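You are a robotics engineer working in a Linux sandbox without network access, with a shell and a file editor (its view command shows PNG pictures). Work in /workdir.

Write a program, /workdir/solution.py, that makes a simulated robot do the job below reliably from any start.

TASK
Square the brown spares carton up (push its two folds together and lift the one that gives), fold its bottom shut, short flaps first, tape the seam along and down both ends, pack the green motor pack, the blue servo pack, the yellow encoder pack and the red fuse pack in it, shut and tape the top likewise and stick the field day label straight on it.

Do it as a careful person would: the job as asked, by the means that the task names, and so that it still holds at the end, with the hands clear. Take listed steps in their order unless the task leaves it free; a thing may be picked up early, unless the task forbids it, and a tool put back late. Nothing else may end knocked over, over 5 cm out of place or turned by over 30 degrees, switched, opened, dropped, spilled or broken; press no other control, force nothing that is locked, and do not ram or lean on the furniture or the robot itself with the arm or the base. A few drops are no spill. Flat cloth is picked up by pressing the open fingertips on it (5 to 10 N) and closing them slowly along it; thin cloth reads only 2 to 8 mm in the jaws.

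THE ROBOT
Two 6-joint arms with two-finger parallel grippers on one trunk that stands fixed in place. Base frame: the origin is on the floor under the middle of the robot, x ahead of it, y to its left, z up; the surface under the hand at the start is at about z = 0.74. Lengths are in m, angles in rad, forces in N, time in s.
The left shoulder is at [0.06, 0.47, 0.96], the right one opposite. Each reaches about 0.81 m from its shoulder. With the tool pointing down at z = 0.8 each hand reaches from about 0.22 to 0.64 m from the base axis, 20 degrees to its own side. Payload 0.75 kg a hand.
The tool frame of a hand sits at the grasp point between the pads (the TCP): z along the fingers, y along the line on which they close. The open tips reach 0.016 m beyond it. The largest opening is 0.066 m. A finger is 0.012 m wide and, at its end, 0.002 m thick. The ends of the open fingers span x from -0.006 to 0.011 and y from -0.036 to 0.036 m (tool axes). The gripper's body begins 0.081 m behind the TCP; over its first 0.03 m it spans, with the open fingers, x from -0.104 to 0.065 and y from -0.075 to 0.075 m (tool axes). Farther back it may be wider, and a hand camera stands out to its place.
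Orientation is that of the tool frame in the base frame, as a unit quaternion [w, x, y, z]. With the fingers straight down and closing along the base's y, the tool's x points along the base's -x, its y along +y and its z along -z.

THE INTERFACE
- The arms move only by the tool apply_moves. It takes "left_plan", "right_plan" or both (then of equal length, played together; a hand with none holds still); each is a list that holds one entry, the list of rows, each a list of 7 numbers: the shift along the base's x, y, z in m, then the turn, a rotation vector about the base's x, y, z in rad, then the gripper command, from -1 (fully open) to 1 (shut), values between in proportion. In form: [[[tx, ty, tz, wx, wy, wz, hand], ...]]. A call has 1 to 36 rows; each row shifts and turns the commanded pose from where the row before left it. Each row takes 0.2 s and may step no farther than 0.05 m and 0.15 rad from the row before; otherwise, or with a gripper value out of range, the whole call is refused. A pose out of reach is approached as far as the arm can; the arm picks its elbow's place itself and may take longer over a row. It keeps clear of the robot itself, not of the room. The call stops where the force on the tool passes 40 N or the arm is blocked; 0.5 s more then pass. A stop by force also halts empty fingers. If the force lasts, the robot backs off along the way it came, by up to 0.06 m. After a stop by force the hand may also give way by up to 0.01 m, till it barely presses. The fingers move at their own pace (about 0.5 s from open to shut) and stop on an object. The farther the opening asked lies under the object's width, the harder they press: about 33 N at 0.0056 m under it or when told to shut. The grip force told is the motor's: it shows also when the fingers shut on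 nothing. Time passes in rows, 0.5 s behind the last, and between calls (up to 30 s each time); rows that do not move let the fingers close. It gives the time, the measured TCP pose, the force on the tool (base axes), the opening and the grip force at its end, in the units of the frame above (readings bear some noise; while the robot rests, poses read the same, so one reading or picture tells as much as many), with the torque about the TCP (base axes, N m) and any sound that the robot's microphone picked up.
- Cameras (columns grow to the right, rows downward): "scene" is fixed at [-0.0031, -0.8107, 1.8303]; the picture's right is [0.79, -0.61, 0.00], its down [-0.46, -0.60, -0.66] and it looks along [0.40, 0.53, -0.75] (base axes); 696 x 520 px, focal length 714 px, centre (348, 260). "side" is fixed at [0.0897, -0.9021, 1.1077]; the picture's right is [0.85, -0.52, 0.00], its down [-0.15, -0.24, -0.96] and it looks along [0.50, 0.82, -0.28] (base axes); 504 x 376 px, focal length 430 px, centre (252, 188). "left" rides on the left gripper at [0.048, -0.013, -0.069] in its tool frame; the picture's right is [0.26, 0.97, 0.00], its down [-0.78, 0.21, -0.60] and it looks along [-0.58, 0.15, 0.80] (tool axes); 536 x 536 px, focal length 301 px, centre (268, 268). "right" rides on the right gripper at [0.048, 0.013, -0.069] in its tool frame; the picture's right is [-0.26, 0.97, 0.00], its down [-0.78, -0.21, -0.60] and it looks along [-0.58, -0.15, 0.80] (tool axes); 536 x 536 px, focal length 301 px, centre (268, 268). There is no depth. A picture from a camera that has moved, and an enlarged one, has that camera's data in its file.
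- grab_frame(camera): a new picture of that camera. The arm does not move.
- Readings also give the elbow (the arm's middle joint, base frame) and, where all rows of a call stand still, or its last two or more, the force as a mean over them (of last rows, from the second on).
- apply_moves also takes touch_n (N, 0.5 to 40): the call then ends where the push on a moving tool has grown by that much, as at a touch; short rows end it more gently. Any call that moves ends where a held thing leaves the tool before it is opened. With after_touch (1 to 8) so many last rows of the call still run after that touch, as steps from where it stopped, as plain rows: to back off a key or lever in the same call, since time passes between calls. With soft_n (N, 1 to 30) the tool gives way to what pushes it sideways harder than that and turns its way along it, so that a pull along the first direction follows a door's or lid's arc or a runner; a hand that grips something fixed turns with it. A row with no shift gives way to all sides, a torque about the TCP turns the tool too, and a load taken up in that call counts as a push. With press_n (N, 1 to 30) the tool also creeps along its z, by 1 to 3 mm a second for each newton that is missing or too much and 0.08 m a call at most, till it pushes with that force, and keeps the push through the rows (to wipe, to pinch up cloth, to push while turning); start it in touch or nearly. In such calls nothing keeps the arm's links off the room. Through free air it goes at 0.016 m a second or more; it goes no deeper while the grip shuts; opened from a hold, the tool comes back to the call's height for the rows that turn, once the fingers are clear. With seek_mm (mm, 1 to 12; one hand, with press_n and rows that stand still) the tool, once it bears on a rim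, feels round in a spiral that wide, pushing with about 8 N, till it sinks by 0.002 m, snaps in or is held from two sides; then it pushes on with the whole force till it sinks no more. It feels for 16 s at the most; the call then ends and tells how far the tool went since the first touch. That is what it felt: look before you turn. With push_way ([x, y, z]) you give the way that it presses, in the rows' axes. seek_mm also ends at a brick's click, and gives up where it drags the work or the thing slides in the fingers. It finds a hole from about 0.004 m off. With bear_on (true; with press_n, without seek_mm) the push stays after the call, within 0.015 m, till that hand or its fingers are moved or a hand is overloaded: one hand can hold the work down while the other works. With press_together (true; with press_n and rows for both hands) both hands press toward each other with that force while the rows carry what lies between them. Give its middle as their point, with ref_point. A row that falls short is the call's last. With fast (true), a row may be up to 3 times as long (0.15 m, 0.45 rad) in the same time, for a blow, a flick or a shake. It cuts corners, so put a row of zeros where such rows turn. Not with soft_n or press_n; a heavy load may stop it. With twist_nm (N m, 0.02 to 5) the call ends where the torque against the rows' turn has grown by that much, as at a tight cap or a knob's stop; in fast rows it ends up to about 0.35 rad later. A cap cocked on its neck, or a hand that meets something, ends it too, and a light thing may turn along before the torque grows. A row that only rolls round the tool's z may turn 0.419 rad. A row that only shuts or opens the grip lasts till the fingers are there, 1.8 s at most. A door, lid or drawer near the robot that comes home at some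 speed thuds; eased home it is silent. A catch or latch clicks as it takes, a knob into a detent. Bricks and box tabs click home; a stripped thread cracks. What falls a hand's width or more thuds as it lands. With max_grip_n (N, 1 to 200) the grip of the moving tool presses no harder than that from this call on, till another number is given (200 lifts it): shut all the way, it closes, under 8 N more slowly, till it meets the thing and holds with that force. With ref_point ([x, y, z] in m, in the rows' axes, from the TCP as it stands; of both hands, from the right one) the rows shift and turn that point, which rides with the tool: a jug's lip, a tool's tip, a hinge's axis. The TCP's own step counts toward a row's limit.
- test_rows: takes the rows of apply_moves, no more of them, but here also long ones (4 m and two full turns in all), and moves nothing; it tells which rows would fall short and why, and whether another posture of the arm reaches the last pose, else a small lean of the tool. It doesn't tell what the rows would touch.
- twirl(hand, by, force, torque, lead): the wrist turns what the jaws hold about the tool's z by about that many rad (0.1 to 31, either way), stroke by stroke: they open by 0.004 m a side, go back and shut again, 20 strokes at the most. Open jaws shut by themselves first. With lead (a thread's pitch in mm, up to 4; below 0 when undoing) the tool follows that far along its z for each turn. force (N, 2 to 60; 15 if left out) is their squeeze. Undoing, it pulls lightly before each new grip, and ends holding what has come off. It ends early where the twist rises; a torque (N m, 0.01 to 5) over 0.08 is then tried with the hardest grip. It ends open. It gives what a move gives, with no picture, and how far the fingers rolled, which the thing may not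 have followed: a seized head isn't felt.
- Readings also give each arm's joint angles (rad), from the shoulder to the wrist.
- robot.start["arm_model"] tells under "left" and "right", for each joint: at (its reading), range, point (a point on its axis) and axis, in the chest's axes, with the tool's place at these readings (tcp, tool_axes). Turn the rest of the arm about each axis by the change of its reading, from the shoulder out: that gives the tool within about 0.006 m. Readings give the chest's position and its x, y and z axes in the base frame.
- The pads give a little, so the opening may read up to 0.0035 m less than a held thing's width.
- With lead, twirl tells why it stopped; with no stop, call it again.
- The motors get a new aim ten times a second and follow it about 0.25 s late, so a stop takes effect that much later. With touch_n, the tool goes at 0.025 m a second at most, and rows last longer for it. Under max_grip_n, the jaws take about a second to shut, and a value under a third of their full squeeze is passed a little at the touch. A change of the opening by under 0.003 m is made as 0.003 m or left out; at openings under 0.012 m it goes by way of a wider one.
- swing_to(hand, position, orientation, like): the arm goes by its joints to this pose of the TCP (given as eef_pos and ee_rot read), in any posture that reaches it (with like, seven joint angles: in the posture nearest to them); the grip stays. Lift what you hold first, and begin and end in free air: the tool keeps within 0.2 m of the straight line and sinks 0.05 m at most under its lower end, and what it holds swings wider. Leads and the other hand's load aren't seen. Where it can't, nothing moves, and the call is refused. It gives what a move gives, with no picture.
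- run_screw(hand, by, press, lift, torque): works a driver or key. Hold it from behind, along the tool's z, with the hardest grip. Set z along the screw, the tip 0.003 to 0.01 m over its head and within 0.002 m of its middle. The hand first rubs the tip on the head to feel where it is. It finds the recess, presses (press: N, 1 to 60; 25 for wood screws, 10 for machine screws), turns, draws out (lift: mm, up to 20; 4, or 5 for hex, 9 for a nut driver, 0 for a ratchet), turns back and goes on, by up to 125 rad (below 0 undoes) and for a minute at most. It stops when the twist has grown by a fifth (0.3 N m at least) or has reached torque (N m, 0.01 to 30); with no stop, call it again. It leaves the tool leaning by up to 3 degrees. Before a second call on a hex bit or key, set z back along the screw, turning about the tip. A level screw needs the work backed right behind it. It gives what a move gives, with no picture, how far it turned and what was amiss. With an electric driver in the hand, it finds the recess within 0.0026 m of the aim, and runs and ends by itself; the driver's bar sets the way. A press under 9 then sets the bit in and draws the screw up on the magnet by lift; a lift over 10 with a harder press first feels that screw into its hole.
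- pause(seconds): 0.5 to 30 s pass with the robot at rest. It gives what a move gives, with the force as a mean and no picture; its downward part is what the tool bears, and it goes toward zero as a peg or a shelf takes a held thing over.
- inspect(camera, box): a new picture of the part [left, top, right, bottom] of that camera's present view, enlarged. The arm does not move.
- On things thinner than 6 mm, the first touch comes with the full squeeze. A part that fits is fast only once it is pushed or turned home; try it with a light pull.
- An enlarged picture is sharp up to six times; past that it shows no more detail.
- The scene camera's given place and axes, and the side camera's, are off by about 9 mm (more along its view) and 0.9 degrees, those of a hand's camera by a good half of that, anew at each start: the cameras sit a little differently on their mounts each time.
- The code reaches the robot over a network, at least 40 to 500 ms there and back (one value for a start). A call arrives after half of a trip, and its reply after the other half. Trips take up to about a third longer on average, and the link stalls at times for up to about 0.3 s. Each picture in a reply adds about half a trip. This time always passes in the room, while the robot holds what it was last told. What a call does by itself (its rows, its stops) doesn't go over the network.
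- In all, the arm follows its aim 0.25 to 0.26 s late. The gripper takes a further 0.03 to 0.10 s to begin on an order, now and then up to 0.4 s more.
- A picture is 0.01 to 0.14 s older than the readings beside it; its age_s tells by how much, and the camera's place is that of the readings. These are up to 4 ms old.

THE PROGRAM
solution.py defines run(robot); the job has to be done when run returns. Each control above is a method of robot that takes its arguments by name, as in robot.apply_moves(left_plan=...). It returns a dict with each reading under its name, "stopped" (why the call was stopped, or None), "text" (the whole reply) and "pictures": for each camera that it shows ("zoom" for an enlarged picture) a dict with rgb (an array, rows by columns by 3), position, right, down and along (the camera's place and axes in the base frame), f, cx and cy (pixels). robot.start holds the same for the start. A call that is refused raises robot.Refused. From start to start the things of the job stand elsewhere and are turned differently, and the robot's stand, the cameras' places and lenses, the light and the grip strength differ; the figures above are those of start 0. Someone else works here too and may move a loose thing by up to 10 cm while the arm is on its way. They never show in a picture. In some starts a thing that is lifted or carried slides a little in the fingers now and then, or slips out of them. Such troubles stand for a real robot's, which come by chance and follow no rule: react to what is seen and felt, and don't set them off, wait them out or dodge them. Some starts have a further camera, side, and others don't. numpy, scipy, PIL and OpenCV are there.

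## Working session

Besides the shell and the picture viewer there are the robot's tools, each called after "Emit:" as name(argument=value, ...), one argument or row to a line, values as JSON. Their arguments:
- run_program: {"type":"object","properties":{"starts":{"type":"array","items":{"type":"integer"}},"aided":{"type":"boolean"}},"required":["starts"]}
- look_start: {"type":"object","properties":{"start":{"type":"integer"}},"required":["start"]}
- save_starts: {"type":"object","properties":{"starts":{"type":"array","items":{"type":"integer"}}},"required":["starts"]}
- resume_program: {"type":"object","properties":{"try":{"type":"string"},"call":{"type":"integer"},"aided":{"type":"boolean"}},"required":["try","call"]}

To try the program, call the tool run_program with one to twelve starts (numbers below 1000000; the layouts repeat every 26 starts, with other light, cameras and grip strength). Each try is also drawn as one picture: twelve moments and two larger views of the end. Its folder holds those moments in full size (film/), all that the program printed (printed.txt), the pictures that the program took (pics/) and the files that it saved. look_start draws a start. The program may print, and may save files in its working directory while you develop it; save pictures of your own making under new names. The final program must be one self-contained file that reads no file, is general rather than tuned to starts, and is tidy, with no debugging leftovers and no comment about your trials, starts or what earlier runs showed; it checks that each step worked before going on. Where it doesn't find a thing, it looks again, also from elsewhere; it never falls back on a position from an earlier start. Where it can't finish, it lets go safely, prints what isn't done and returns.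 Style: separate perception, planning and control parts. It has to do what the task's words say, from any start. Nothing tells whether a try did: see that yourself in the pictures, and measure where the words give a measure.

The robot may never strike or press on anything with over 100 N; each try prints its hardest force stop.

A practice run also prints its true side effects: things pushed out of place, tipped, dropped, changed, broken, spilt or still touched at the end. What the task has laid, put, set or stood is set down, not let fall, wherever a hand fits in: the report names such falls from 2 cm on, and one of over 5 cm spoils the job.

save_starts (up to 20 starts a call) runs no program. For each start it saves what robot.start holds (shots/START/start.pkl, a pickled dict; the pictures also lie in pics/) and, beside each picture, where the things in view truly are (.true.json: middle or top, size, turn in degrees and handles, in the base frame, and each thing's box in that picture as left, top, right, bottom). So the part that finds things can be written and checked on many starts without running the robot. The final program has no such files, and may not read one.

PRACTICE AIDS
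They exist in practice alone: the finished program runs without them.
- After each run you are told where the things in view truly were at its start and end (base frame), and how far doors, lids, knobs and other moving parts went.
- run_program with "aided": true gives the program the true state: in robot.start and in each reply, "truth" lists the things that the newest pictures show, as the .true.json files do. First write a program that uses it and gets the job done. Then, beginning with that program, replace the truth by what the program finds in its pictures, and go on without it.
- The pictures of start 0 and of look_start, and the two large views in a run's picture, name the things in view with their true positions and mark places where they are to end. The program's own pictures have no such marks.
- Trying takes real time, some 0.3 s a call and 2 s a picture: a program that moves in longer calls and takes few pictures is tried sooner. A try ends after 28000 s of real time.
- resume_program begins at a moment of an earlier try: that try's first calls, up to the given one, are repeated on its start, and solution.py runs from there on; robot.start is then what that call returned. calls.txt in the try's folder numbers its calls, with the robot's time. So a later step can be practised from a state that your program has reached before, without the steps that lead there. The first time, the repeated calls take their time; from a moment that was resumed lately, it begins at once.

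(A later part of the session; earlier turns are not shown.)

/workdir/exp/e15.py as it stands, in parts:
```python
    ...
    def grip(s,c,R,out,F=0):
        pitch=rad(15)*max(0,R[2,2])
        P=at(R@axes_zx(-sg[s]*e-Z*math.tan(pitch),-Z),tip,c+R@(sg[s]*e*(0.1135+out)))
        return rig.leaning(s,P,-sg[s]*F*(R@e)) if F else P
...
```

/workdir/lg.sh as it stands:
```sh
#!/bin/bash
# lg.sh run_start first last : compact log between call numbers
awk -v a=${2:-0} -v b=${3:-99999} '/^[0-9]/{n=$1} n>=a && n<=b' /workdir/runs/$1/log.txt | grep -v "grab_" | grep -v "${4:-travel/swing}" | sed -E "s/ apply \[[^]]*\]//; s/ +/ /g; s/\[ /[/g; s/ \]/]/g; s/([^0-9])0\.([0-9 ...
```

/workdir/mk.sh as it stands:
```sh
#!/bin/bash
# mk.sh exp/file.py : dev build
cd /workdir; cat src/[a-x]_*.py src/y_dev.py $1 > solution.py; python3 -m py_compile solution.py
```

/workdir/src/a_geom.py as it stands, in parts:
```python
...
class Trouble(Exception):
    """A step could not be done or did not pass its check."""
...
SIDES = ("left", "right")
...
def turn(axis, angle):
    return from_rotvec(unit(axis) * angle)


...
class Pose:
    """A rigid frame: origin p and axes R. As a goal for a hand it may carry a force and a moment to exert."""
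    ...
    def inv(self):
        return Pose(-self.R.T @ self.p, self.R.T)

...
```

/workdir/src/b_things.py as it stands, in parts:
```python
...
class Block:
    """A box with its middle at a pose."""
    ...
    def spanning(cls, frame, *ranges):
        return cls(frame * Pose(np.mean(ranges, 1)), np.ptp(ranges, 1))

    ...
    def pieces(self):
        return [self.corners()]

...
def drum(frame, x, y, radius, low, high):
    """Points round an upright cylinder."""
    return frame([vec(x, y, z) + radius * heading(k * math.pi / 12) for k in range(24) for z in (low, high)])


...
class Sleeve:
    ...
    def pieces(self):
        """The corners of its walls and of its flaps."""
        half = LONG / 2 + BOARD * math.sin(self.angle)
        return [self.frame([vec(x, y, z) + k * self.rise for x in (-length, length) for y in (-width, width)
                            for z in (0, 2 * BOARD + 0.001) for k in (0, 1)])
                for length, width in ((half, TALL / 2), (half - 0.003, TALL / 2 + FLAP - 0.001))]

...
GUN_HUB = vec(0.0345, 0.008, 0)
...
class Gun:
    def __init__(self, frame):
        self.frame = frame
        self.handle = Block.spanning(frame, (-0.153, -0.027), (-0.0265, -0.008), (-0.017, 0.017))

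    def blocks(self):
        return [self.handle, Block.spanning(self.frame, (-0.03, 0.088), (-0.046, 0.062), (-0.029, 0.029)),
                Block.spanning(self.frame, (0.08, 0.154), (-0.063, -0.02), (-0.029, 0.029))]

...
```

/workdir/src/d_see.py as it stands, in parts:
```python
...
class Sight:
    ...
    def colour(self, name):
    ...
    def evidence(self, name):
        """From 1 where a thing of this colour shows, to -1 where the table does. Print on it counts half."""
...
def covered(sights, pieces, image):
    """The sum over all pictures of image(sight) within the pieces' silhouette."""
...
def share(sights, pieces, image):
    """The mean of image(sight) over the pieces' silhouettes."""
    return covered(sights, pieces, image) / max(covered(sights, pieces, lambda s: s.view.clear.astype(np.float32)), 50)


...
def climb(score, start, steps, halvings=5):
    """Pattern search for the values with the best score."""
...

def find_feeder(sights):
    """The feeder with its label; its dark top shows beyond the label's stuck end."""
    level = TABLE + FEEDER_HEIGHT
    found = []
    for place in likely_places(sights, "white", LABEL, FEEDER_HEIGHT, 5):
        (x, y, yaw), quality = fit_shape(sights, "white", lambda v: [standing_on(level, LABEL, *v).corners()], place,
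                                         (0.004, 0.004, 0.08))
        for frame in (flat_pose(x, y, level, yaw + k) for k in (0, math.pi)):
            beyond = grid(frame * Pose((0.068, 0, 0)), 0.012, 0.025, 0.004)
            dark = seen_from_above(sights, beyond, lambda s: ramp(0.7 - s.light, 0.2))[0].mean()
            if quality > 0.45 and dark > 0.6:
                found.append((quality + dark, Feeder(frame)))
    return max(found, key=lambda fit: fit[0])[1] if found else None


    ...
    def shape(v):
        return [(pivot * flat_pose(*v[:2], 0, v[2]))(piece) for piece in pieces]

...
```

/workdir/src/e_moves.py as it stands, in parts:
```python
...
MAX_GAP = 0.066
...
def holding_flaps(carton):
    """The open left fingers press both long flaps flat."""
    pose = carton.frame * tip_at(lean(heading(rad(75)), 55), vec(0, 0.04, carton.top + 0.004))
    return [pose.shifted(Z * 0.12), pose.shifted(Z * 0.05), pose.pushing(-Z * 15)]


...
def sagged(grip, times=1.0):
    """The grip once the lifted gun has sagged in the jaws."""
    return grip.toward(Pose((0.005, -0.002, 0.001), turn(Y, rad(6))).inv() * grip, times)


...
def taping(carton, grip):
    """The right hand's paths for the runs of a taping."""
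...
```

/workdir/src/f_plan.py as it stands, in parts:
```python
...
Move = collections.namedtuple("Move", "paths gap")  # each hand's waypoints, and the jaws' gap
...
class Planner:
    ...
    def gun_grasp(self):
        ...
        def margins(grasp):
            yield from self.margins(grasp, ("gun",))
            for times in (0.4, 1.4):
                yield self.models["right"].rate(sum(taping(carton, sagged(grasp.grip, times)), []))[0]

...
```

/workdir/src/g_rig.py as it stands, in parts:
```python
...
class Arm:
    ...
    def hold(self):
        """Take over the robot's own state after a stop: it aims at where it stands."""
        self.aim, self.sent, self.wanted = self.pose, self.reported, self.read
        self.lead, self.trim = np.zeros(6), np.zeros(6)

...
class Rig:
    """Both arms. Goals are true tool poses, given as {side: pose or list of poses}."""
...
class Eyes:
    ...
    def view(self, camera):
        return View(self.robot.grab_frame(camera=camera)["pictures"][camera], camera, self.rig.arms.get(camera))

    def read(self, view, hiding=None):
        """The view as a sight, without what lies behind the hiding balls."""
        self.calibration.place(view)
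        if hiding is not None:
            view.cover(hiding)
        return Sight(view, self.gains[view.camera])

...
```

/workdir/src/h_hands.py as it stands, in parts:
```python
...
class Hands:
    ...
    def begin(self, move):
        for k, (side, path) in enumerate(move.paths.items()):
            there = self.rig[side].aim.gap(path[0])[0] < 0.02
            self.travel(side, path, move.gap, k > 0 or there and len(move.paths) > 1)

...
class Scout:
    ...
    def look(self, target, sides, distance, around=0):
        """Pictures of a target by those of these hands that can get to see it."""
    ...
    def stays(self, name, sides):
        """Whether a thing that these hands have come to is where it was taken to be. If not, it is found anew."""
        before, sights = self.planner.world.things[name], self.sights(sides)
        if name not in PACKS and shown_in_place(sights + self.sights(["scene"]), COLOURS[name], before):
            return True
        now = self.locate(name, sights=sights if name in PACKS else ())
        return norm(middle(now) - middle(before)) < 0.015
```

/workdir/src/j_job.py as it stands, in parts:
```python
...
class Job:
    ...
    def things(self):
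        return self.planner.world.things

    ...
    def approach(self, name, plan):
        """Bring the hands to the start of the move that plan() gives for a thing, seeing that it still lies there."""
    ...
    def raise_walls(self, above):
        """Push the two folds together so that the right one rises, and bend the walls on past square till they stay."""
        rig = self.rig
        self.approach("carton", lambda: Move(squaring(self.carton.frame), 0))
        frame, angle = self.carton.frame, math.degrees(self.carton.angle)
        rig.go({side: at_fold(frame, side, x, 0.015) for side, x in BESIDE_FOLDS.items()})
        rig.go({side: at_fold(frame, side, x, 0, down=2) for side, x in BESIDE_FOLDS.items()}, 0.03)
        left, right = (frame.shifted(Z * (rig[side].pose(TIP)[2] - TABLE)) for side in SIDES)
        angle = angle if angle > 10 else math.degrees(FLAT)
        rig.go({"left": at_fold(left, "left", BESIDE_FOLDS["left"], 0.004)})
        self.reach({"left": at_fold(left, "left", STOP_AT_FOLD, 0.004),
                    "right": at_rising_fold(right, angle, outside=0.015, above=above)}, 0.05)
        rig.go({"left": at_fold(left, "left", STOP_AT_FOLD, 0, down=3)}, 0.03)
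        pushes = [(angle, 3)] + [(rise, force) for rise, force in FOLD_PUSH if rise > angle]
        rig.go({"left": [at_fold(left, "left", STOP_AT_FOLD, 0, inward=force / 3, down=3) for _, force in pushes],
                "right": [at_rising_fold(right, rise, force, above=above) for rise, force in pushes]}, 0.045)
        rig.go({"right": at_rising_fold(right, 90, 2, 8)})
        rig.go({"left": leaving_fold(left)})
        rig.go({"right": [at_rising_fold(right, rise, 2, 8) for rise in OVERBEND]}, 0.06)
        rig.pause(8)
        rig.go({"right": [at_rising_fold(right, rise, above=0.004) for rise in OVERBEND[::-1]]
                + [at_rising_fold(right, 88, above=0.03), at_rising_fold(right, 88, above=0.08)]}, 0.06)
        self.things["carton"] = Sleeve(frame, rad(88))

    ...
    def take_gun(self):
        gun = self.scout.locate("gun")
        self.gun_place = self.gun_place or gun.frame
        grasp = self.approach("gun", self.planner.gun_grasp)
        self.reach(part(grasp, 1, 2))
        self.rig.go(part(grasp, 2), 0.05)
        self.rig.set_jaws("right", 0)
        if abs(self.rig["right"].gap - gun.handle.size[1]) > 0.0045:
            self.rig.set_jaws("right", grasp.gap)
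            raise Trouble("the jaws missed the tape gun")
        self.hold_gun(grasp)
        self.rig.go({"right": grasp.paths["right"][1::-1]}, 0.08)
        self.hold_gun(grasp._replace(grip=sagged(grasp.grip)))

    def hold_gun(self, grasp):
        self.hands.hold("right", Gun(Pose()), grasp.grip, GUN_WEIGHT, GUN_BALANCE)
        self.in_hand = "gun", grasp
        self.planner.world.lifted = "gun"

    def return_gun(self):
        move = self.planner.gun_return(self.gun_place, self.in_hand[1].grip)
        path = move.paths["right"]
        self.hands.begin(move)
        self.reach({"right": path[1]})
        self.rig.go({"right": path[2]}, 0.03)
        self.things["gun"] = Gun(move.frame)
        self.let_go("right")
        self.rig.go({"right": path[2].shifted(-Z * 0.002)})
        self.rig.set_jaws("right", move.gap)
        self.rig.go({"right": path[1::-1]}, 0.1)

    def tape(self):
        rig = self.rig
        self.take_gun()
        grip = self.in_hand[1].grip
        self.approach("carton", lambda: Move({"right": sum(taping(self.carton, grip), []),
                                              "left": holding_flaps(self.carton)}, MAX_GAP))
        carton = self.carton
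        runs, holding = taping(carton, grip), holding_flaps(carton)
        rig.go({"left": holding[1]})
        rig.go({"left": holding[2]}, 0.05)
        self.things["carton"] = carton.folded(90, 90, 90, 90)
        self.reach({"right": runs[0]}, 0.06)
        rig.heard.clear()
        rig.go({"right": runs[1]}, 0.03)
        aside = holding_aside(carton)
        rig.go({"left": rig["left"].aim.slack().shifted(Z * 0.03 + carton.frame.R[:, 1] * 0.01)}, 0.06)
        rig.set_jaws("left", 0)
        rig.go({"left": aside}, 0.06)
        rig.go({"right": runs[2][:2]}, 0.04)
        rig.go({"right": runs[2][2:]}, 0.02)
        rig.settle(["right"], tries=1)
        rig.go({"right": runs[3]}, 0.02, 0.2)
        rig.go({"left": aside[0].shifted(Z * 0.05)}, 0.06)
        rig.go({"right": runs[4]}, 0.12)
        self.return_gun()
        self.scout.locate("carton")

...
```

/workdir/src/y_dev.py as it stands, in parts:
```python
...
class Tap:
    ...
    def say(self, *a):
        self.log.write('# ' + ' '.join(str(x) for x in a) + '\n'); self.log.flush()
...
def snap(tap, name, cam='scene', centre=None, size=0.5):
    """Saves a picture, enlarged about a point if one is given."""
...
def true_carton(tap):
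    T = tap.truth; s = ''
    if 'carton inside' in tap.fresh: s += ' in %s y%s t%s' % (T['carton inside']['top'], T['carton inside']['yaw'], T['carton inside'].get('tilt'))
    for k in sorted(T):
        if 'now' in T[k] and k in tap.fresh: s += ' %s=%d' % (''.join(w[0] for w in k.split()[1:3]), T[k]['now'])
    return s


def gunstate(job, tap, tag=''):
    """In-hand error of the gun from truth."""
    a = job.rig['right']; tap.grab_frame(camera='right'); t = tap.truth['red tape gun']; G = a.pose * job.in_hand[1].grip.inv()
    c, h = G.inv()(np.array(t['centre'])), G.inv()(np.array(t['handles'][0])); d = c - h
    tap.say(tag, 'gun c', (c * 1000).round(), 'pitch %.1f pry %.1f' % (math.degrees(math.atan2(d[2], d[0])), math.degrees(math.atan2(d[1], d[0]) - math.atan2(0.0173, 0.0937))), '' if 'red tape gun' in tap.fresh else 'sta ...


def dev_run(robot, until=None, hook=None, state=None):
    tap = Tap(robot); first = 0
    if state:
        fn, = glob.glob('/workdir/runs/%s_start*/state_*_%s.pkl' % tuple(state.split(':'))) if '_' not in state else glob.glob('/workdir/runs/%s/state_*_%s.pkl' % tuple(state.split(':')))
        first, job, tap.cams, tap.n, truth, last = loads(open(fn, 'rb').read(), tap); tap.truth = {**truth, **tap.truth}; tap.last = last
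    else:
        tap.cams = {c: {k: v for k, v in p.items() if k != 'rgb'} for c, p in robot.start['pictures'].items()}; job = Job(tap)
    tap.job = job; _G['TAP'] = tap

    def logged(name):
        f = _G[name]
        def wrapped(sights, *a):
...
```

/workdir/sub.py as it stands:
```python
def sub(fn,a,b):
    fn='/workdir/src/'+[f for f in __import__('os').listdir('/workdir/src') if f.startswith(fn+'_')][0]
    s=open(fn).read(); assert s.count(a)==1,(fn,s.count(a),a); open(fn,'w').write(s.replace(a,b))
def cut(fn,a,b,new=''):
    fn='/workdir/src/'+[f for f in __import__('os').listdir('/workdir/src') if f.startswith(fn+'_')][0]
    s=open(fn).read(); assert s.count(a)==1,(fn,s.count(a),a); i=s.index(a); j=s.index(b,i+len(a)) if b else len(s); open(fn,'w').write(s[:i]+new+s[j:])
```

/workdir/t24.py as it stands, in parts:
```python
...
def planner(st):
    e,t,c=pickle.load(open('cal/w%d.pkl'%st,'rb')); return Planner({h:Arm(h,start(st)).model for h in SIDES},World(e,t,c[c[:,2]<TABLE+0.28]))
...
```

View /workdir/v/a.png

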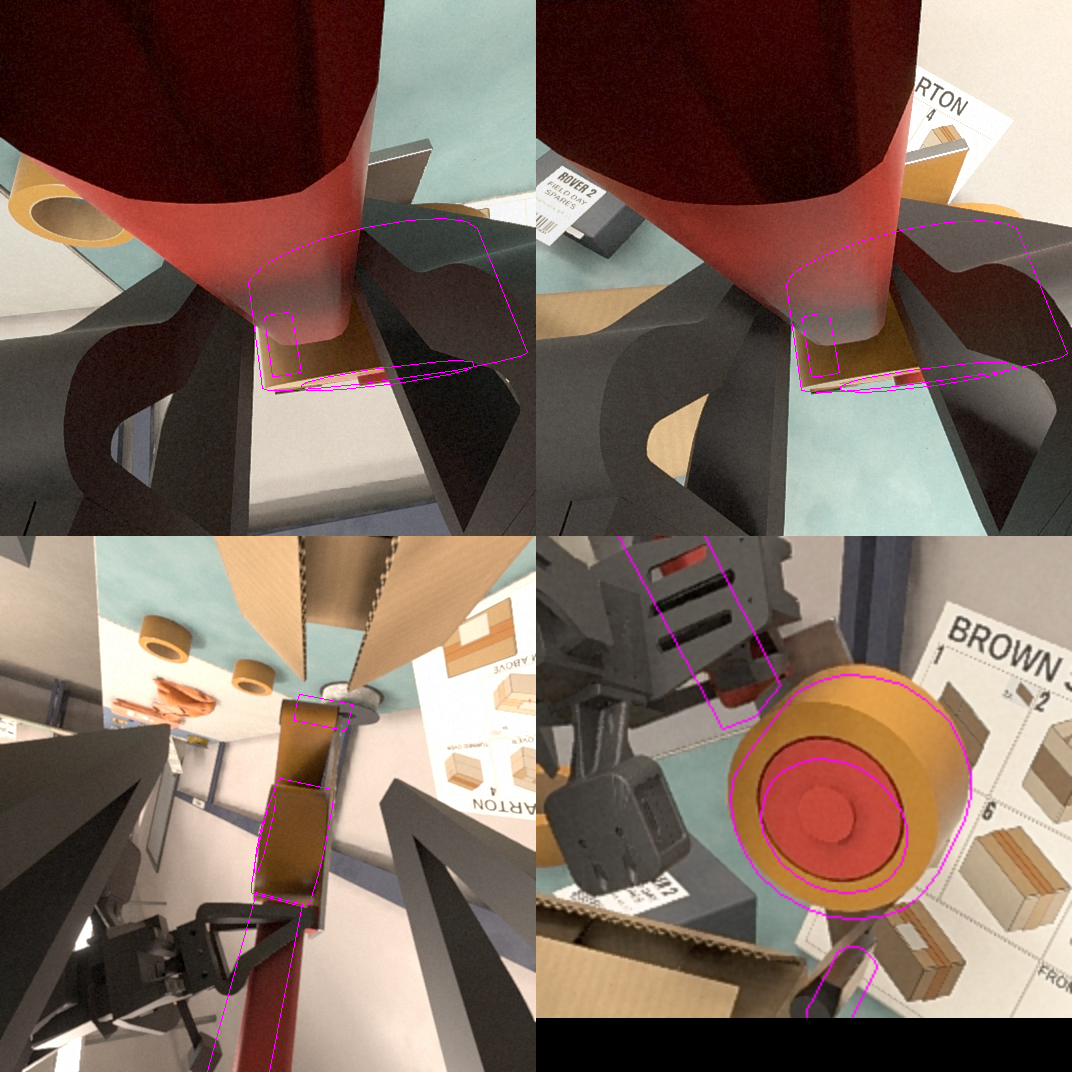

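```bash
cd /workdir && cat > ed.py <<'E'
from sub import *
sub('b','''        self.handle = Block.spanning(frame, (-0.153, -0.027), (-0.0265, -0.008), (-0.017, 0.017))
''','''        self.handle = Block.spanning(frame, (-0.153, -0.027), (-0.0265, -0.008), (-0.017, 0.017))

    def roll(self):
        return drum(self.frame, *GUN_HUB[:2], 0.054, -0.024, 0.024)
''')
sub('d','''def find_feeder(sights):''','''def find_held_gun(sights, guess):
    """The tape gun in the hand near a guess. It can tip and slide only along the faces that the jaws hold."""
    def gun(v):
        return Gun(guess.frame * Pose((v[0], 0, v[1]), turn(Y, v[2])))

    def score(v):
        return (covered(sights, gun(v).pieces(), lambda s: s.evidence("red"))
                + covered(sights, [gun(v).roll()], lambda s: s.evidence("orange")))

    found = gun(max((climb(score, (0, 0, tip), (0.004, 0.004, 0.03)) for tip in (-0.12, 0, 0.12)), key=score))
    return found if share(sights, found.pieces(), lambda s: s.colour("red")) > 0.25 else None


def find_feeder(sights):''')
sub('f','for times in (0.4, 1.4):','for times in (0, 1.3):')
sub('h','''        before, sights = self.planner.world.things[name], self.sights(sides)
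''','''        before = self.planner.world.things[name]
        sights = self.sights([side for side in sides if self.hands.held[side] is None])
''')
sub('j','''        self.hold_gun(grasp._replace(grip=sagged(grasp.grip)))
''','''        self.hold_gun(grasp._replace(grip=sagged(grasp.grip, 0.5)))
''')
sub('j','''    def return_gun(self):''','''    def sight_gun(self):
        """See how the gun lies in the hand, which the left hand faces."""
        hand, grasp = self.rig["right"].pose, self.in_hand[1]
        gun = find_held_gun([self.eyes.read(self.eyes.view(camera)) for camera in ("left", "scene")],
                            Gun(hand * grasp.grip.inv()))
        if gun is None:
            raise Trouble("the tape gun is not to be seen in the hand")
        self.hold_gun(grasp._replace(grip=gun.frame.inv() * hand))

    def return_gun(self):''')
cut('j','''        rig = self.rig
        self.take_gun()''','''        rig.go({"left": holding[1]})''','''        def plan():
            return Move({"right": sum(taping(self.carton, self.in_hand[1].grip), []),
                         "left": holding_flaps(self.carton)}, MAX_GAP)

        rig = self.rig
        if not self.in_hand:
            self.take_gun()
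        self.approach("carton", plan)
        self.sight_gun()
        self.hands.begin(plan())
        carton = self.carton
        runs, holding = taping(carton, self.in_hand[1].grip), holding_flaps(carton)
''')
E
python3 ed.py; cat > exp/r.py <<'E'
def hook(job,tap):
    go=Rig.go
    def go2(self,paths,*a):
        go(self,paths,*a); who=traceback.extract_stack()[-2].name
        if who=='tape':
            if 'right' in paths: gunstate(job,tap)
            snap(tap,'t','scene',job.carton.frame((0,0,0.2)),0.5); tap.say(true_carton(tap))
    Rig.go=go2
    job.tape()
    for s in job.scout.look(job.carton.frame((0,0,0.15)),SIDES,0.3): cv2.imwrite('s_%s.png'%s.view.camera,s.view.rgb[...,::-1])
    print(tap.n)
    return True
def run(robot): dev_run(robot, hook=hook, state='063_start8:305')
E
./mk.sh exp/r.py; cat > mo.py <<'E'
import sys,glob,cv2,numpy as np
fs=[f for a in sys.argv[3:] for f in sorted(glob.glob('/workdir/runs/'+a))]; cols=int(sys.argv[1]); H=int(sys.argv[2]); ims=[]
for f in fs:
    i=cv2.imread(f); i=cv2.resize(i,(int(i.shape[1]*H/i.shape[0]),H),interpolation=cv2.INTER_AREA); cv2.putText(i,f.split('/')[-1][:-4],(4,H-6),0,0.5,(0,255,255),1); ims.append(i)
W=max(i.shape[1] for i in ims); ims=[np.pad(i,((0,0),(0,W-i.shape[1]),(0,0))) for i in ims]; ims+=[ims[0]*0]*(-len(ims)%cols)
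cv2.imwrite('/workdir/v/a.png',np.vstack([np.hstack(ims[k:k+cols]) for k in range(0,len(ims),cols)])); print(len(fs))
E
```

```text
(no output)
```

Emit:
resume_program(
  try="063_start8",
  call=305,
  aided=true,
)

```text
start 8: the program ran to its end; ended at 721 s after 61 calls; force stops 0; side effects: none; picture: runs/067_start8/film.png
truly, at the start (base frame, m): brown spares carton middle [0.383, -0.287, 0.742], turned -7.0 degrees; green motor pack middle [0.329, 0.038, 0.76], turned -167.0 degrees; brown spares carton inside top [0.377, -0.331, 0.818], turned -7.0 degrees; blue servo pack middle [0.58, -0.101, 0.757], turned 53.0 degrees; yellow encoder pack middle [0.421, -0.121, 0.759], turned 109.0 degrees; red fuse pack middle [0.402, 0.117, 0.752], turned 161.0 degrees; field day label middle [0.501, 0.013, 0.815], turned -90.0 degrees; brown spares carton left bottom flap middle [0.337, -0.367, 0.748], turned to 0.0 degrees (shut 90.0, open 0.0); brown spares carton front bottom flap middle [0.371, -0.375, 0.742], turned to 0.0 degrees (shut 90.0, open 0.0); brown spares carton left wall middle [0.348, -0.282, 0.748], turned to 2.0 degrees (shut 90.0, open 0.0); brown spares carton back bottom flap middle [0.52, -0.394, 0.751], turned to 0.0 degrees (shut 90.0, open 0.0); brown spares carton back wall middle [0.532, -0.306, 0.751], turned to 178.0 degrees (shut 90.0, open 0.0); brown spares carton left top flap middle [0.359, -0.198, 0.748], turned to 0.0 degrees (shut 90.0, open 0.0); brown spares carton right bottom flap middle [0.555, -0.395, 0.744], turned to -0.0 degrees (shut 90.0, open 0.0); brown spares carton front top flap middle [0.394, -0.199, 0.742], turned to 0.0 degrees (shut 90.0, open 0.0); red tape gun middle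 [0.433, -0.629, 0.769], turned 15.0 degrees
truly, at the end (base frame, m): brown spares carton middle [0.308, -0.269, 0.866], turned -54.0 degrees; green motor pack middle [0.419, 0.342, 0.76], turned -19.0 degrees; brown spares carton inside top [0.371, -0.224, 0.911], turned -54.0 degrees; blue servo pack middle [0.556, 0.387, 0.757], turned 171.0 degrees; yellow encoder pack middle [0.296, 0.302, 0.759], turned 100.0 degrees; red fuse pack middle [0.395, 0.244, 0.752], turned -42.0 degrees; field day label middle [0.501, 0.013, 0.815], turned -90.0 degrees; brown spares carton left bottom flap middle [0.328, -0.168, 0.913], turned to 90.0 degrees (shut 90.0, open 0.0); brown spares carton left wall middle [0.307, -0.136, 0.866], turned to 87.5 degrees (shut 90.0, open 0.0); brown spares carton front bottom flap middle [0.339, -0.247, 0.917], turned to 90.1 degrees (shut 90.0, open 0.0); brown spares carton back bottom flap middle [0.406, -0.207, 0.916], turned to 90.3 degrees (shut 90.0, open 0.0); brown spares carton right bottom flap middle [0.417, -0.286, 0.911], turned to 92.9 degrees (shut 90.0, open 0.0); brown spares carton back wall middle [0.436, -0.184, 0.866], turned to 92.5 degrees (shut 90.0, open 0.0); brown spares carton left top flap middle [0.312, -0.144, 0.782], turned to 13.7 degrees (shut 90.0, open 0.0); brown spares carton right wall middle [0.438, -0.317, 0.866], turned to 87.5 degrees (shut 90.0, open 0.0); brown spares carton front top flap middle [0.308, -0.269, 0.778], turned to 0.3 degrees (shut 90.0, open 0.0)
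truly, parts that move: brown spares carton left bottom flap turns from 90 (shut) to 0 (open) degrees: 0 at the start, 0 to 91.1 on the way, 90 at the end; brown spares carton front bottom flap turns from 90 (shut) to 0 (open) degrees: 0 at the start, 0 to 90.4 on the way, 90.1 at the end; brown spares carton left wall turns from 90 (shut) to 0 (open) degrees: 2 at the start, 2 to 87.5 on the way, 87.5 at the end; brown spares carton back bottom flap turns from 90 (shut) to 0 (open) degrees: 0 at the start, 0 to 90.4 on the way, 90.3 at the end; brown spares carton back wall turns from 90 (shut) to 0 (open) degrees: 178 at the start, 92.5 to 178 on the way, 92.5 at the end; brown spares carton left top flap turns from 90 (shut) to 0 (open) degrees: 0 at the start, 0 to 13.8 on the way, 13.7 at the end; brown spares carton right bottom flap turns from 90 (shut) to 0 (open) degrees: -0 at the start, -0 to 93 on the way, 92.9 at the end; brown spares carton front top flap turns from 90 (shut) to 0 (open) degrees: 0 at the start, 0 to 2.1 on the way, 0.3 at the end
366
```

```bash
cd /workdir; ls; ls src; wc -l src/*; ./lg.sh 067_start8 305 366
```

```text
__pycache__
ba1.py
ba2.py
ba3.py
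ba4.py
cal
dry.py
dry.sh
dry2.py
ed.py
exp
fit2.py
fit3.py
fit4.py
fitk.py
ft.py
ft2.py
ft3.py
ft4.py
k2.py
k3.py
k4.py
k5.py
kin.py
lay.py
lg.sh
lib.py
mk.sh
mo.py
mont.py
pics
runs
shots
sm.sh
solution.py
src
src_exp
src_old
st.py
start0
sub.py
summ.py
t1.py
t10.py
t11.py
t12.py
t13.py
t14.py
t15.py
t16.py
t17.py
t18.py
t19.py
t2.py
t20.py
t21.py
t22.py
t23.py
t24.py
t25.py
t26.py
t27.py
t28.py
t3.py
t4.py
t5.py
t6.py
t7.py
t8.py
t9.py
t_ik.py
v
a_geom.py
b_things.py
c_view.py
d_see.py
e_moves.py
f_plan.py
g_rig.py
h_hands.py
j_job.py
y_dev.py
   248 src/a_geom.py
   169 src/b_things.py
   161 src/c_view.py
   339 src/d_see.py
   280 src/e_moves.py
   460 src/f_plan.py
   202 src/g_rig.py
   150 src/h_hands.py
   373 src/j_job.py
   146 src/y_dev.py
  2528 total
# find_held_gun (.453 -.300 -62.9) .2s 
316 614s hook/tape/go2 |l p[.349 -.158 .988] e[-1 0 4] f[0 0 1] g66
317 inspe {'camera': 'scene', 'box': [86, 67, 490, 368]} 614s tape/go2/snap
# bb=53 bt=-7 bw=92 fb=52 ft=0 lb=89 rb=93 rt=0 rw=87
318 617s hook/tape/go2 |l p[.346 -.155 .935] e[-3 2 1] f[2 -2 26] g66
319 inspe {'camera': 'scene', 'box': [86, 67, 490, 368]} 617s tape/go2/snap
# in [.371, -.193, .911] y-53.0 tNone bb=90 bw=92 fb=90 ft=2 lb=90 lw=87 rb=93 rw=87
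320 621s tape/reach/go2 |r p[.428 -.263 1.039] e[1 1 4] f[0 0 -1] g22
321 622s tape/reach/settle |r p[.427 -.265 1.035] e[0 0 0] f[0 0 -2] g22
322 630s hook/tape/go2 |r p[.379 -.193 1.098] e[3 -3 -4] f[0 -3 4] g22 || heard: rip, rip, rip
# gun c [-3. -4. -2.] pitch .7 pry .1 
324 inspe {'camera': 'scene', 'box': [86, 67, 490, 368]} 630s tape/go2/snap
# in [.37, -.193, .911] y-53.0 tNone bb=90 bw=92 fb=90 ft=2 lb=91 lw=87 rb=93 rw=87
325 633s hook/tape/go2 |l p[.343 -.152 .967] e[-1 -3 3] f[3 -5 -1] g66
326 inspe {'camera': 'scene', 'box': [86, 67, 490, 368]} 633s tape/go2/snap
# in [.371, -.193, .911] y-53.0 tNone bb=90 bw=92 fb=90 ft=2 lb=91 lw=87 rb=93 rw=87
327 635s hook/tape/set_jaws |l p[.344 -.152 .968] e[0 -3 4] f[4 -6 0] g0
328 639s hook/tape/go2 |l p[.398 -.112 .935] e[2 2 3] f[2 -3 25] g0
329 inspe {'camera': 'scene', 'box': [86, 67, 490, 368]} 639s tape/go2/snap
# in [.371, -.193, .911] y-53.0 tNone bb=90 bt=-8 bw=92 fb=90 lb=90 lw=87 rb=93 rw=87
330 647s hook/tape/go2 |r p[.247 -.004 1.047] e[0 1 -3] f[1 -4 3] g22 || heard: rip, rip, rip, rip
# gun c [-5. -1. 0.] pitch .5 pry 2.6 
332 inspe {'camera': 'scene', 'box': [86, 67, 490, 368]} 647s tape/go2/snap
# in [.358, -.202, .91] y-53.0 tNone bb=90 bt=-14 bw=92 fb=90 lb=90 lw=87 rb=93 rw=87
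333 652s hook/tape/go2 |r p[.222 .032 1.023] e[1 0 6] f[0 0 -3] g22
# gun c [-5. -2. 1.] pitch -.5 pry .4 
335 inspe {'camera': 'scene', 'box': [86, 67, 490, 368]} 652s tape/go2/snap
# in [.358, -.203, .911] y-53.0 tNone bb=90 bt=-10 bw=92 fb=90 lb=90 lw=87 rb=93 rw=87
336 655s hook/tape/settle |r p[.221 .033 1.017] e[-1 0 0] f[-1 -1 -4] g22
337 663s hook/tape/go2 |r p[.256 -.015 1.038] e[1 0 6] f[0 -5 -4] g22 || heard: snap
338 664s hook/tape/go2 |r p[.255 -.013 1.04] e[1 0 6] f[0 -3 -4] g22
# gun c [-3. -3. -0.] pitch -.6 pry .5 
340 inspe {'camera': 'scene', 'box': [86, 67, 490, 368]} 664s tape/go2/snap
# in [.371, -.224, .911] y-54.0 tNone bb=90 bt=-9 bw=92 fb=90 lb=90 lt=13 lw=87 rb=92
341 668s hook/tape/go2 |l p[.396 -.113 1.012] e[0 1 -5] f[1 0 -2] g0
342 inspe {'camera': 'scene', 'box': [86, 67, 490, 368]} 668s tape/go2/snap
# in [.371, -.224, .911] y-54.0 tNone bb=90 bt=-9 bw=92 fb=90 lb=90 lt=13 lw=87 rb=92
343 673s hook/tape/go2 |r p[.435 -.272 1.157] e[2 1 7] f[4 3 -2] g22
# gun c [-1. -4. -3.] pitch .0 pry -.2 
345 inspe {'camera': 'scene', 'box': [86, 67, 490, 368]} 673s tape/go2/snap
# in [.371, -.224, .911] y-54.0 tNone bb=90 bt=-9 bw=92 fb=90 lb=90 lw=87 rb=92 rw=87
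348 689s return_gun/reach/go2 |r p[.403 -.655 .801] e[1 1 3] f[0 -1 -2] g22
349 690s return_gun/reach/settle |r p[.401 -.655 .796] e[-1 1 -1] f[-1 0 -2] g22
350 691s return_gun/reach/settle |r p[.404 -.659 .799] e[2 -3 1] f[0 0 -6] g22
351 693s tape/return_gun/go2 |r p[.404 -.659 .765] e[3 -3 3] f[-3 2 -1] g22
352 695s tape/return_gun/go2 |r p[.405 -.659 .764] e[3 -3 3] f[0 -2 10] g22
353 697s tape/return_gun/set_jaws |r p[.405 -.659 .764] e[3 -3 3] f[0 0 0] g52
354 699s tape/return_gun/go2 |r p[.403 -.656 .934] e[1 0 1] f[1 0 -2] g52
356 703s begin/travel/set_jaws |l p[.268 .032 1.083] e[1 2 0] f[1 -3 0] g66
361 715s begin/travel/set_jaws |r p[.24 -.317 1.161] e[-1 -1 2] f[2 1 1] g66
# find_carton carton(.376 -.231 34.7) inv [79. 86. 90. 48.] .1s TRUE in [.371, -.224, .911] y-54.0 tNone bb=90 bw=92 fb=90 ft=0 lb=90 lt=13 lw=87 rb=92 rw=87
```

```bash
cd /workdir; cat src/j_job.py
```

```text
# ======================================================================
# Control: the job
# ======================================================================


class Job:
    """The steps of the job. Each one checks its result, and can be begun again after trouble."""

    def __init__(self, robot):
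        self.troubles = (Trouble, robot.Refused)
        self.rig = Rig(robot)
        self.planner = Planner({side: self.rig[side].model for side in SIDES}, None)
        self.hands = Hands(self.rig, self.planner)
        self.eyes = Eyes(robot, self.rig)
        self.scout = Scout(self.eyes, self.hands)
        self.work = None  # the frame in which the carton is best worked on
        self.packed = {}  # the blocks of the packs in the carton, in its frame
        self.in_hand = None  # the name of what a hand holds, with its grasp
        self.gun_place = None

    @property
    def things(self):
        return self.planner.world.things

    @property
    def carton(self):
        return self.things["carton"]

    def steps(self):
        return [("finding the things", self.scout.survey),
                ("making room", self.make_room),
                ("squaring the carton up", self.square),
                ("standing it bottom up", self.stand),
                ("folding its bottom shut", self.fold),
                ("taping its bottom", self.tape),
                ("turning it over", self.turn_over),
                ("opening its top wide", self.spread),
                *[("packing the " + TITLES[name], functools.partial(self.pack, name)) for name in PACKS],
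                ("folding its top shut", self.fold),
                ("taping its top", self.tape),
                ("sticking the label on", self.label),
                ("clearing the hands", self.finish)]

    def attempt(self, words, step):
        for _ in range(5):
            try:
                step()
                return True
            except self.troubles as trouble:
                print("Trouble in %s: %s." % (words, trouble))
                self.recover()
        return False

    def recover(self):
        """Draw the hands clear, and set down what they hold."""
        def set_down():
            name, grasp = self.in_hand
            if self.rig[grasp.side].gap < (0.01 if name == "gun" else grasp.block.size[1] - 0.0045):
                self.let_go(grasp.side)
            elif name == "gun":
                self.return_gun()
            else:
                self.put(name, grasp, grasp.block)

        actions = [functools.partial(self.hands.withdraw, side) for side in SIDES] + [set_down] * bool(self.in_hand)
        for action in actions:
            try:
                action()
            except self.troubles as trouble:
                print("Trouble in drawing clear: %s." % trouble)

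    def let_go(self, side):
        self.hands.hold(side)
        self.in_hand = self.planner.world.lifted = None

    def approach(self, name, plan):
        """Bring the hands to the start of the move that plan() gives for a thing, seeing that it still lies there."""
        for _ in range(4):
            move, before = plan(), self.things[name]
            self.hands.begin(move)
            if self.scout.stays(name, list(move.paths)):
                if self.things[name] is not before:
                    move = plan()
                    self.hands.begin(move)
                return move
        raise Trouble("the %s doesn't stay put" % TITLES[name])

    def reach(self, paths, speed=0.15):
        """Go along paths in free air, and make sure to be at their ends."""
        self.rig.go(paths, speed)
        self.rig.settle(list(paths))
        self.expect(paths, 0.008, "a hand is held up on its way")

    def expect(self, sides, tolerance, complaint):
        if any(self.rig[side].pose.gap(self.rig[side].aim)[0] > tolerance for side in sides):
            raise Trouble(complaint)

    def finish(self):
        for side in SIDES:
            self.hands.rest(side)

    # ---- the packs

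    def take(self, name, side, stowing=False):
        grasp = self.approach(name, lambda: self.planner.grasp(name, side, self.things[name], stowing))
        self.reach(part(grasp, 1, 2))
        self.rig.go(part(grasp, 2), 0.06)
        self.expect([side], 0.008, "the hand doesn't get down to the " + TITLES[name])
        self.rig.set_jaws(side, min(grasp.block.size[:2]) - 0.008)
        misses = np.abs(self.rig[side].gap - 0.001 - grasp.block.size[:2])
        if misses.min() > 0.006:
            self.rig.set_jaws(side, grasp.gap)
            raise Trouble("the jaws missed the " + TITLES[name])
        if misses[0] < misses[1] - 0.003:
            grasp = grasp._replace(block=Block(grasp.block.pose, grasp.block.size[[1, 0, 2]]))
        self.hands.hold(side, Block(Pose(), grasp.block.size), grasp.grip)
        self.in_hand = name, grasp
        self.planner.world.lifted = name
        self.rig.go({side: grasp.paths[side][1::-1]}, 0.1)
        return grasp

    def lower(self, grasp, path):
        """Set a held pack down along a path, and leave it."""
        side = grasp.side
        self.hands.travel(side, path)
        self.reach({side: path[1]}, 0.1)
        self.rig.go({side: path[2].pushing(-Z)}, 0.04)
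        self.expect([side], 0.012, "the pack doesn't get down to its place")
        self.rig.go({side: path[2]})
        self.rig.set_jaws(side, grasp.block.size[1] + 0.009)
        self.let_go(side)
        self.rig.go({side: path[1::-1]}, 0.1)

    def put(self, name, grasp, block):
        self.lower(grasp, descent(block.pose * grasp.grip))
        self.things[name] = block
        self.scout.locate(name, sights=self.scout.sights([grasp.side]))

    def hand_over(self, name, side):
        grasp = self.take(name, side)
        self.put(name, grasp, self.planner.handing_over(name, grasp))

    def park(self, traffic):
        """Move the packs that are in the way."""
        planner = self.planner
        for _ in range(12):
            names = [name for name in PACKS if planner.in_the_way(name, traffic, self.work)]
            if not names:
                return
            name, side = planner.first_to_move(names)
            if side == "right":
                self.hand_over(name, side)
            else:
                grasp = self.take(name, side)
                self.put(name, grasp, planner.parking(name, grasp, traffic))
        raise Trouble("the packs can't be got out of the way")

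    def pack(self, name):
        planner = self.planner
        if not planner.can(planner.grasp, name, "right", self.things[name], True):
            self.hand_over(name, "left")
        self.scout.locate("carton")
        grasp = self.take(name, "right", True)
        sizes = {**{other: block.size for other, block in self.packed.items()}, name: grasp.block.size}
        release, lying = stowed(self.carton, name, sizes)
        self.lower(grasp, descent(release * grasp.grip, 0.16))
        del self.things[name]
        self.packed[name] = Block(self.carton.frame.inv() * lying, grasp.block.size)

    # ---- the carton

    def make_room(self):
        """Clear the packs away, and drag the flat carton to where both hands can square it up."""
        planner = self.planner
        self.work = self.work or planner.work_place()
        for _ in range(8):
            way = planner.way(self.carton, planner.squaring_place(self.carton))
            self.park(planner.traffic(way, self.work))
            if len(way) == 1:
                return
            move = self.approach("carton", lambda: planner.drag(self.carton, way[1]))
            self.rig.go(part(move, 1, 2))
            self.rig.go(part(move, 2, -2), 0.05, 0.25)
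            self.rig.go(part(move, -2))
            self.things["carton"] = way[1]
            self.scout.locate("carton")
        raise Trouble("the flat carton doesn't get to its place")

    def square(self):
        for above in (0, -0.003, 0.003, 0):
            if self.scout.locate("carton").angle > rad(86):
                return
            self.raise_walls(above)
        raise Trouble("the carton doesn't stay square")

    def raise_walls(self, above):
        """Push the two folds together so that the right one rises, and bend the walls on past square till they stay."""
        rig = self.rig
        self.approach("carton", lambda: Move(squaring(self.carton.frame), 0))
        frame, angle = self.carton.frame, math.degrees(self.carton.angle)
        rig.go({side: at_fold(frame, side, x, 0.015) for side, x in BESIDE_FOLDS.items()})
        rig.go({side: at_fold(frame, side, x, 0, down=2) for side, x in BESIDE_FOLDS.items()}, 0.03)
        left, right = (frame.shifted(Z * (rig[side].pose(TIP)[2] - TABLE)) for side in SIDES)
        angle = angle if angle > 10 else math.degrees(FLAT)
        rig.go({"left": at_fold(left, "left", BESIDE_FOLDS["left"], 0.004)})
        self.reach({"left": at_fold(left, "left", STOP_AT_FOLD, 0.004),
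                    "right": at_rising_fold(right, angle, outside=0.015, above=above)}, 0.05)
        rig.go({"left": at_fold(left, "left", STOP_AT_FOLD, 0, down=3)}, 0.03)
        pushes = [(angle, 3)] + [(rise, force) for rise, force in FOLD_PUSH if rise > angle]
        rig.go({"left": [at_fold(left, "left", STOP_AT_FOLD, 0, inward=force / 3, down=3) for _, force in pushes],
                "right": [at_rising_fold(right, rise, force, above=above) for rise, force in pushes]}, 0.045)
        rig.go({"right": at_rising_fold(right, 90, 2, 8)})
        rig.go({"left": leaving_fold(left)})
        rig.go({"right": [at_rising_fold(right, rise, 2, 8) for rise in OVERBEND]}, 0.06)
        rig.pause(8)
        rig.go({"right": [at_rising_fold(right, rise, above=0.004) for rise in OVERBEND[::-1]]
                + [at_rising_fold(right, 88, above=0.03), at_rising_fold(right, 88, above=0.08)]}, 0.06)
        self.things["carton"] = Sleeve(frame, rad(88))

    def carry(self, goal, axis, rolls):
        """Take the carton between both hands, and set it down as the goal with their line on this axis."""
        rig = self.rig
        move = self.approach("carton", lambda: self.planner.carry(clamp_axis(self.carton), axis, rolls)[0])
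        self.reach(part(move, 1, 2))
        rig.go(part(move, 2, 4), 0.05)
        if abs(norm(rig["left"].pose(TIP) - rig["right"].pose(TIP)) - 2 * END) > 0.015:
            raise Trouble("the hands haven't got the carton between them")
        rig.go(part(move, 4, -3), 0.06, 0.4)
        rig.go(part(move, -3, -2), 0.04)
        rig.go(part(move, -2), 0.1)
        self.things["carton"] = goal
        self.scout.locate("carton")

    def stand(self):
        self.carry(Carton(self.work, True, (0, 0, 0, 0)), self.work.shifted(Z * (FLAP + TALL / 2)), (90,))

    def turn_over(self):
        goal = Carton(self.work, False, (0, 0, 0, 0))
        self.carry(goal, clamp_axis(goal), (180, -180))

    def bend(self, bending, seconds, rests):
        """Bend two flaps and hold them for a while; returns the angles of all four as they are then seen to rest."""
        move = self.approach("carton", lambda: self.planner.on_flaps(bending, self.carton))
        self.reach(part(move, 1, 2))
        self.rig.go(part(move, 2, -3), 0.045)
        self.rig.pause(seconds)
        self.rig.go(part(move, -3), 0.08)
        flaps = np.degrees(self.carton.flaps)
        flaps[slice(0, 2) if bending is folding_short else slice(2, 4)] = rests
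        self.things["carton"] = self.carton.folded(*flaps)
        return np.degrees(self.scout.locate("carton").flaps)

    def fold(self):
        if self.bend(folding_short, 10, 90)[:2].min() < 60:
            raise Trouble("a short flap doesn't stay down")
        if self.bend(folding_long, 8, 52)[2:].min() < 30:
            raise Trouble("a long flap doesn't stay down")

    def spread(self):
        if self.bend(spreading, 3, -60)[2:].max() > -30:
            raise Trouble("a long flap doesn't stay out")

    # ---- the tape

    def take_gun(self):
        gun = self.scout.locate("gun")
        self.gun_place = self.gun_place or gun.frame
        grasp = self.approach("gun", self.planner.gun_grasp)
        self.reach(part(grasp, 1, 2))
        self.rig.go(part(grasp, 2), 0.05)
        self.rig.set_jaws("right", 0)
        if abs(self.rig["right"].gap - gun.handle.size[1]) > 0.0045:
            self.rig.set_jaws("right", grasp.gap)
            raise Trouble("the jaws missed the tape gun")
        self.hold_gun(grasp)
        self.rig.go({"right": grasp.paths["right"][1::-1]}, 0.08)
        self.hold_gun(grasp._replace(grip=sagged(grasp.grip, 0.5)))

    def hold_gun(self, grasp):
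        self.hands.hold("right", Gun(Pose()), grasp.grip, GUN_WEIGHT, GUN_BALANCE)
        self.in_hand = "gun", grasp
        self.planner.world.lifted = "gun"

    def sight_gun(self):
        """See how the gun lies in the hand, which the left hand faces."""
        hand, grasp = self.rig["right"].pose, self.in_hand[1]
        gun = find_held_gun([self.eyes.read(self.eyes.view(camera)) for camera in ("left", "scene")],
                            Gun(hand * grasp.grip.inv()))
        if gun is None:
            raise Trouble("the tape gun is not to be seen in the hand")
        self.hold_gun(grasp._replace(grip=gun.frame.inv() * hand))

    def return_gun(self):
        move = self.planner.gun_return(self.gun_place, self.in_hand[1].grip)
        path = move.paths["right"]
        self.hands.begin(move)
        self.reach({"right": path[1]})
        self.rig.go({"right": path[2]}, 0.03)
        self.things["gun"] = Gun(move.frame)
        self.let_go("right")
        self.rig.go({"right": path[2].shifted(-Z * 0.002)})
        self.rig.set_jaws("right", move.gap)
        self.rig.go({"right": path[1::-1]}, 0.1)

    def tape(self):
        def plan():
            return Move({"right": sum(taping(self.carton, self.in_hand[1].grip), []),
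                         "left": holding_flaps(self.carton)}, MAX_GAP)

        rig = self.rig
        if not self.in_hand:
            self.take_gun()
        self.approach("carton", plan)
        self.sight_gun()
        self.hands.begin(plan())
        carton = self.carton
        runs, holding = taping(carton, self.in_hand[1].grip), holding_flaps(carton)
        rig.go({"left": holding[1]})
        rig.go({"left": holding[2]}, 0.05)
        self.things["carton"] = carton.folded(90, 90, 90, 90)
        self.reach({"right": runs[0]}, 0.06)
        rig.heard.clear()
        rig.go({"right": runs[1]}, 0.03)
        aside = holding_aside(carton)
        rig.go({"left": rig["left"].aim.slack().shifted(Z * 0.03 + carton.frame.R[:, 1] * 0.01)}, 0.06)
        rig.set_jaws("left", 0)
        rig.go({"left": aside}, 0.06)
        rig.go({"right": runs[2][:2]}, 0.04)
        rig.go({"right": runs[2][2:]}, 0.02)
        rig.settle(["right"], tries=1)
        rig.go({"right": runs[3]}, 0.02, 0.2)
        rig.go({"left": aside[0].shifted(Z * 0.05)}, 0.06)
        rig.go({"right": runs[4]}, 0.12)
        self.return_gun()
        self.scout.locate("carton")

    # ---- the label

    def label(self):
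        rig, planner = self.rig, self.planner
        self.scout.locate("feeder")
        goal = planner.labelling_place()
        if goal is not self.carton:
            self.carry(goal, clamp_axis(goal), (0,))
        self.scout.locate("feeder", [planner.labelling()[0].side])
        way = self.approach("feeder", lambda: planner.labelling()[0])
        side, other = way.side, OTHER[way.side]
        self.reach(part(way, 1, 2))
        self.reach(part(way, 2, 3), 0.04)
        rig.set_jaws(side, 0)
        rig.go(part(way, 3), 0.03)
        path = laying(way.place, way.flip, way.skew)
        self.hands.travel(side, path)
        self.reach({side: path[1]}, 0.05)
        rig.go({side: path[2:4]}, 0.03)
        dabs = [dabbing(way.place, x, way.tilt) for x in (0.031, 0.005, -0.033)]
        self.hands.travel(other, [dabs[0][0].shifted(Z * 0.05)] + sum(dabs, []), 0.03, other_stays=True)
        rig.go({other: dabs[0] + dabs[1][:2]}, 0.04)
        rig.set_jaws(side, 0.008)
        rig.go({side: path[4:]}, 0.03)
        rig.go({other: dabs[1][2:] + dabs[2] + [dabs[2][0].shifted(Z * 0.08)]}, 0.04)


def run(robot):
    job = Job(robot)
    steps = job.steps()
    for k, (words, step) in enumerate(steps):
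        if not job.attempt(words, step):
            print("Not done: " + ", ".join(words for words, _ in steps[k:]) + ".")
            return
    print("The job is done.")
```

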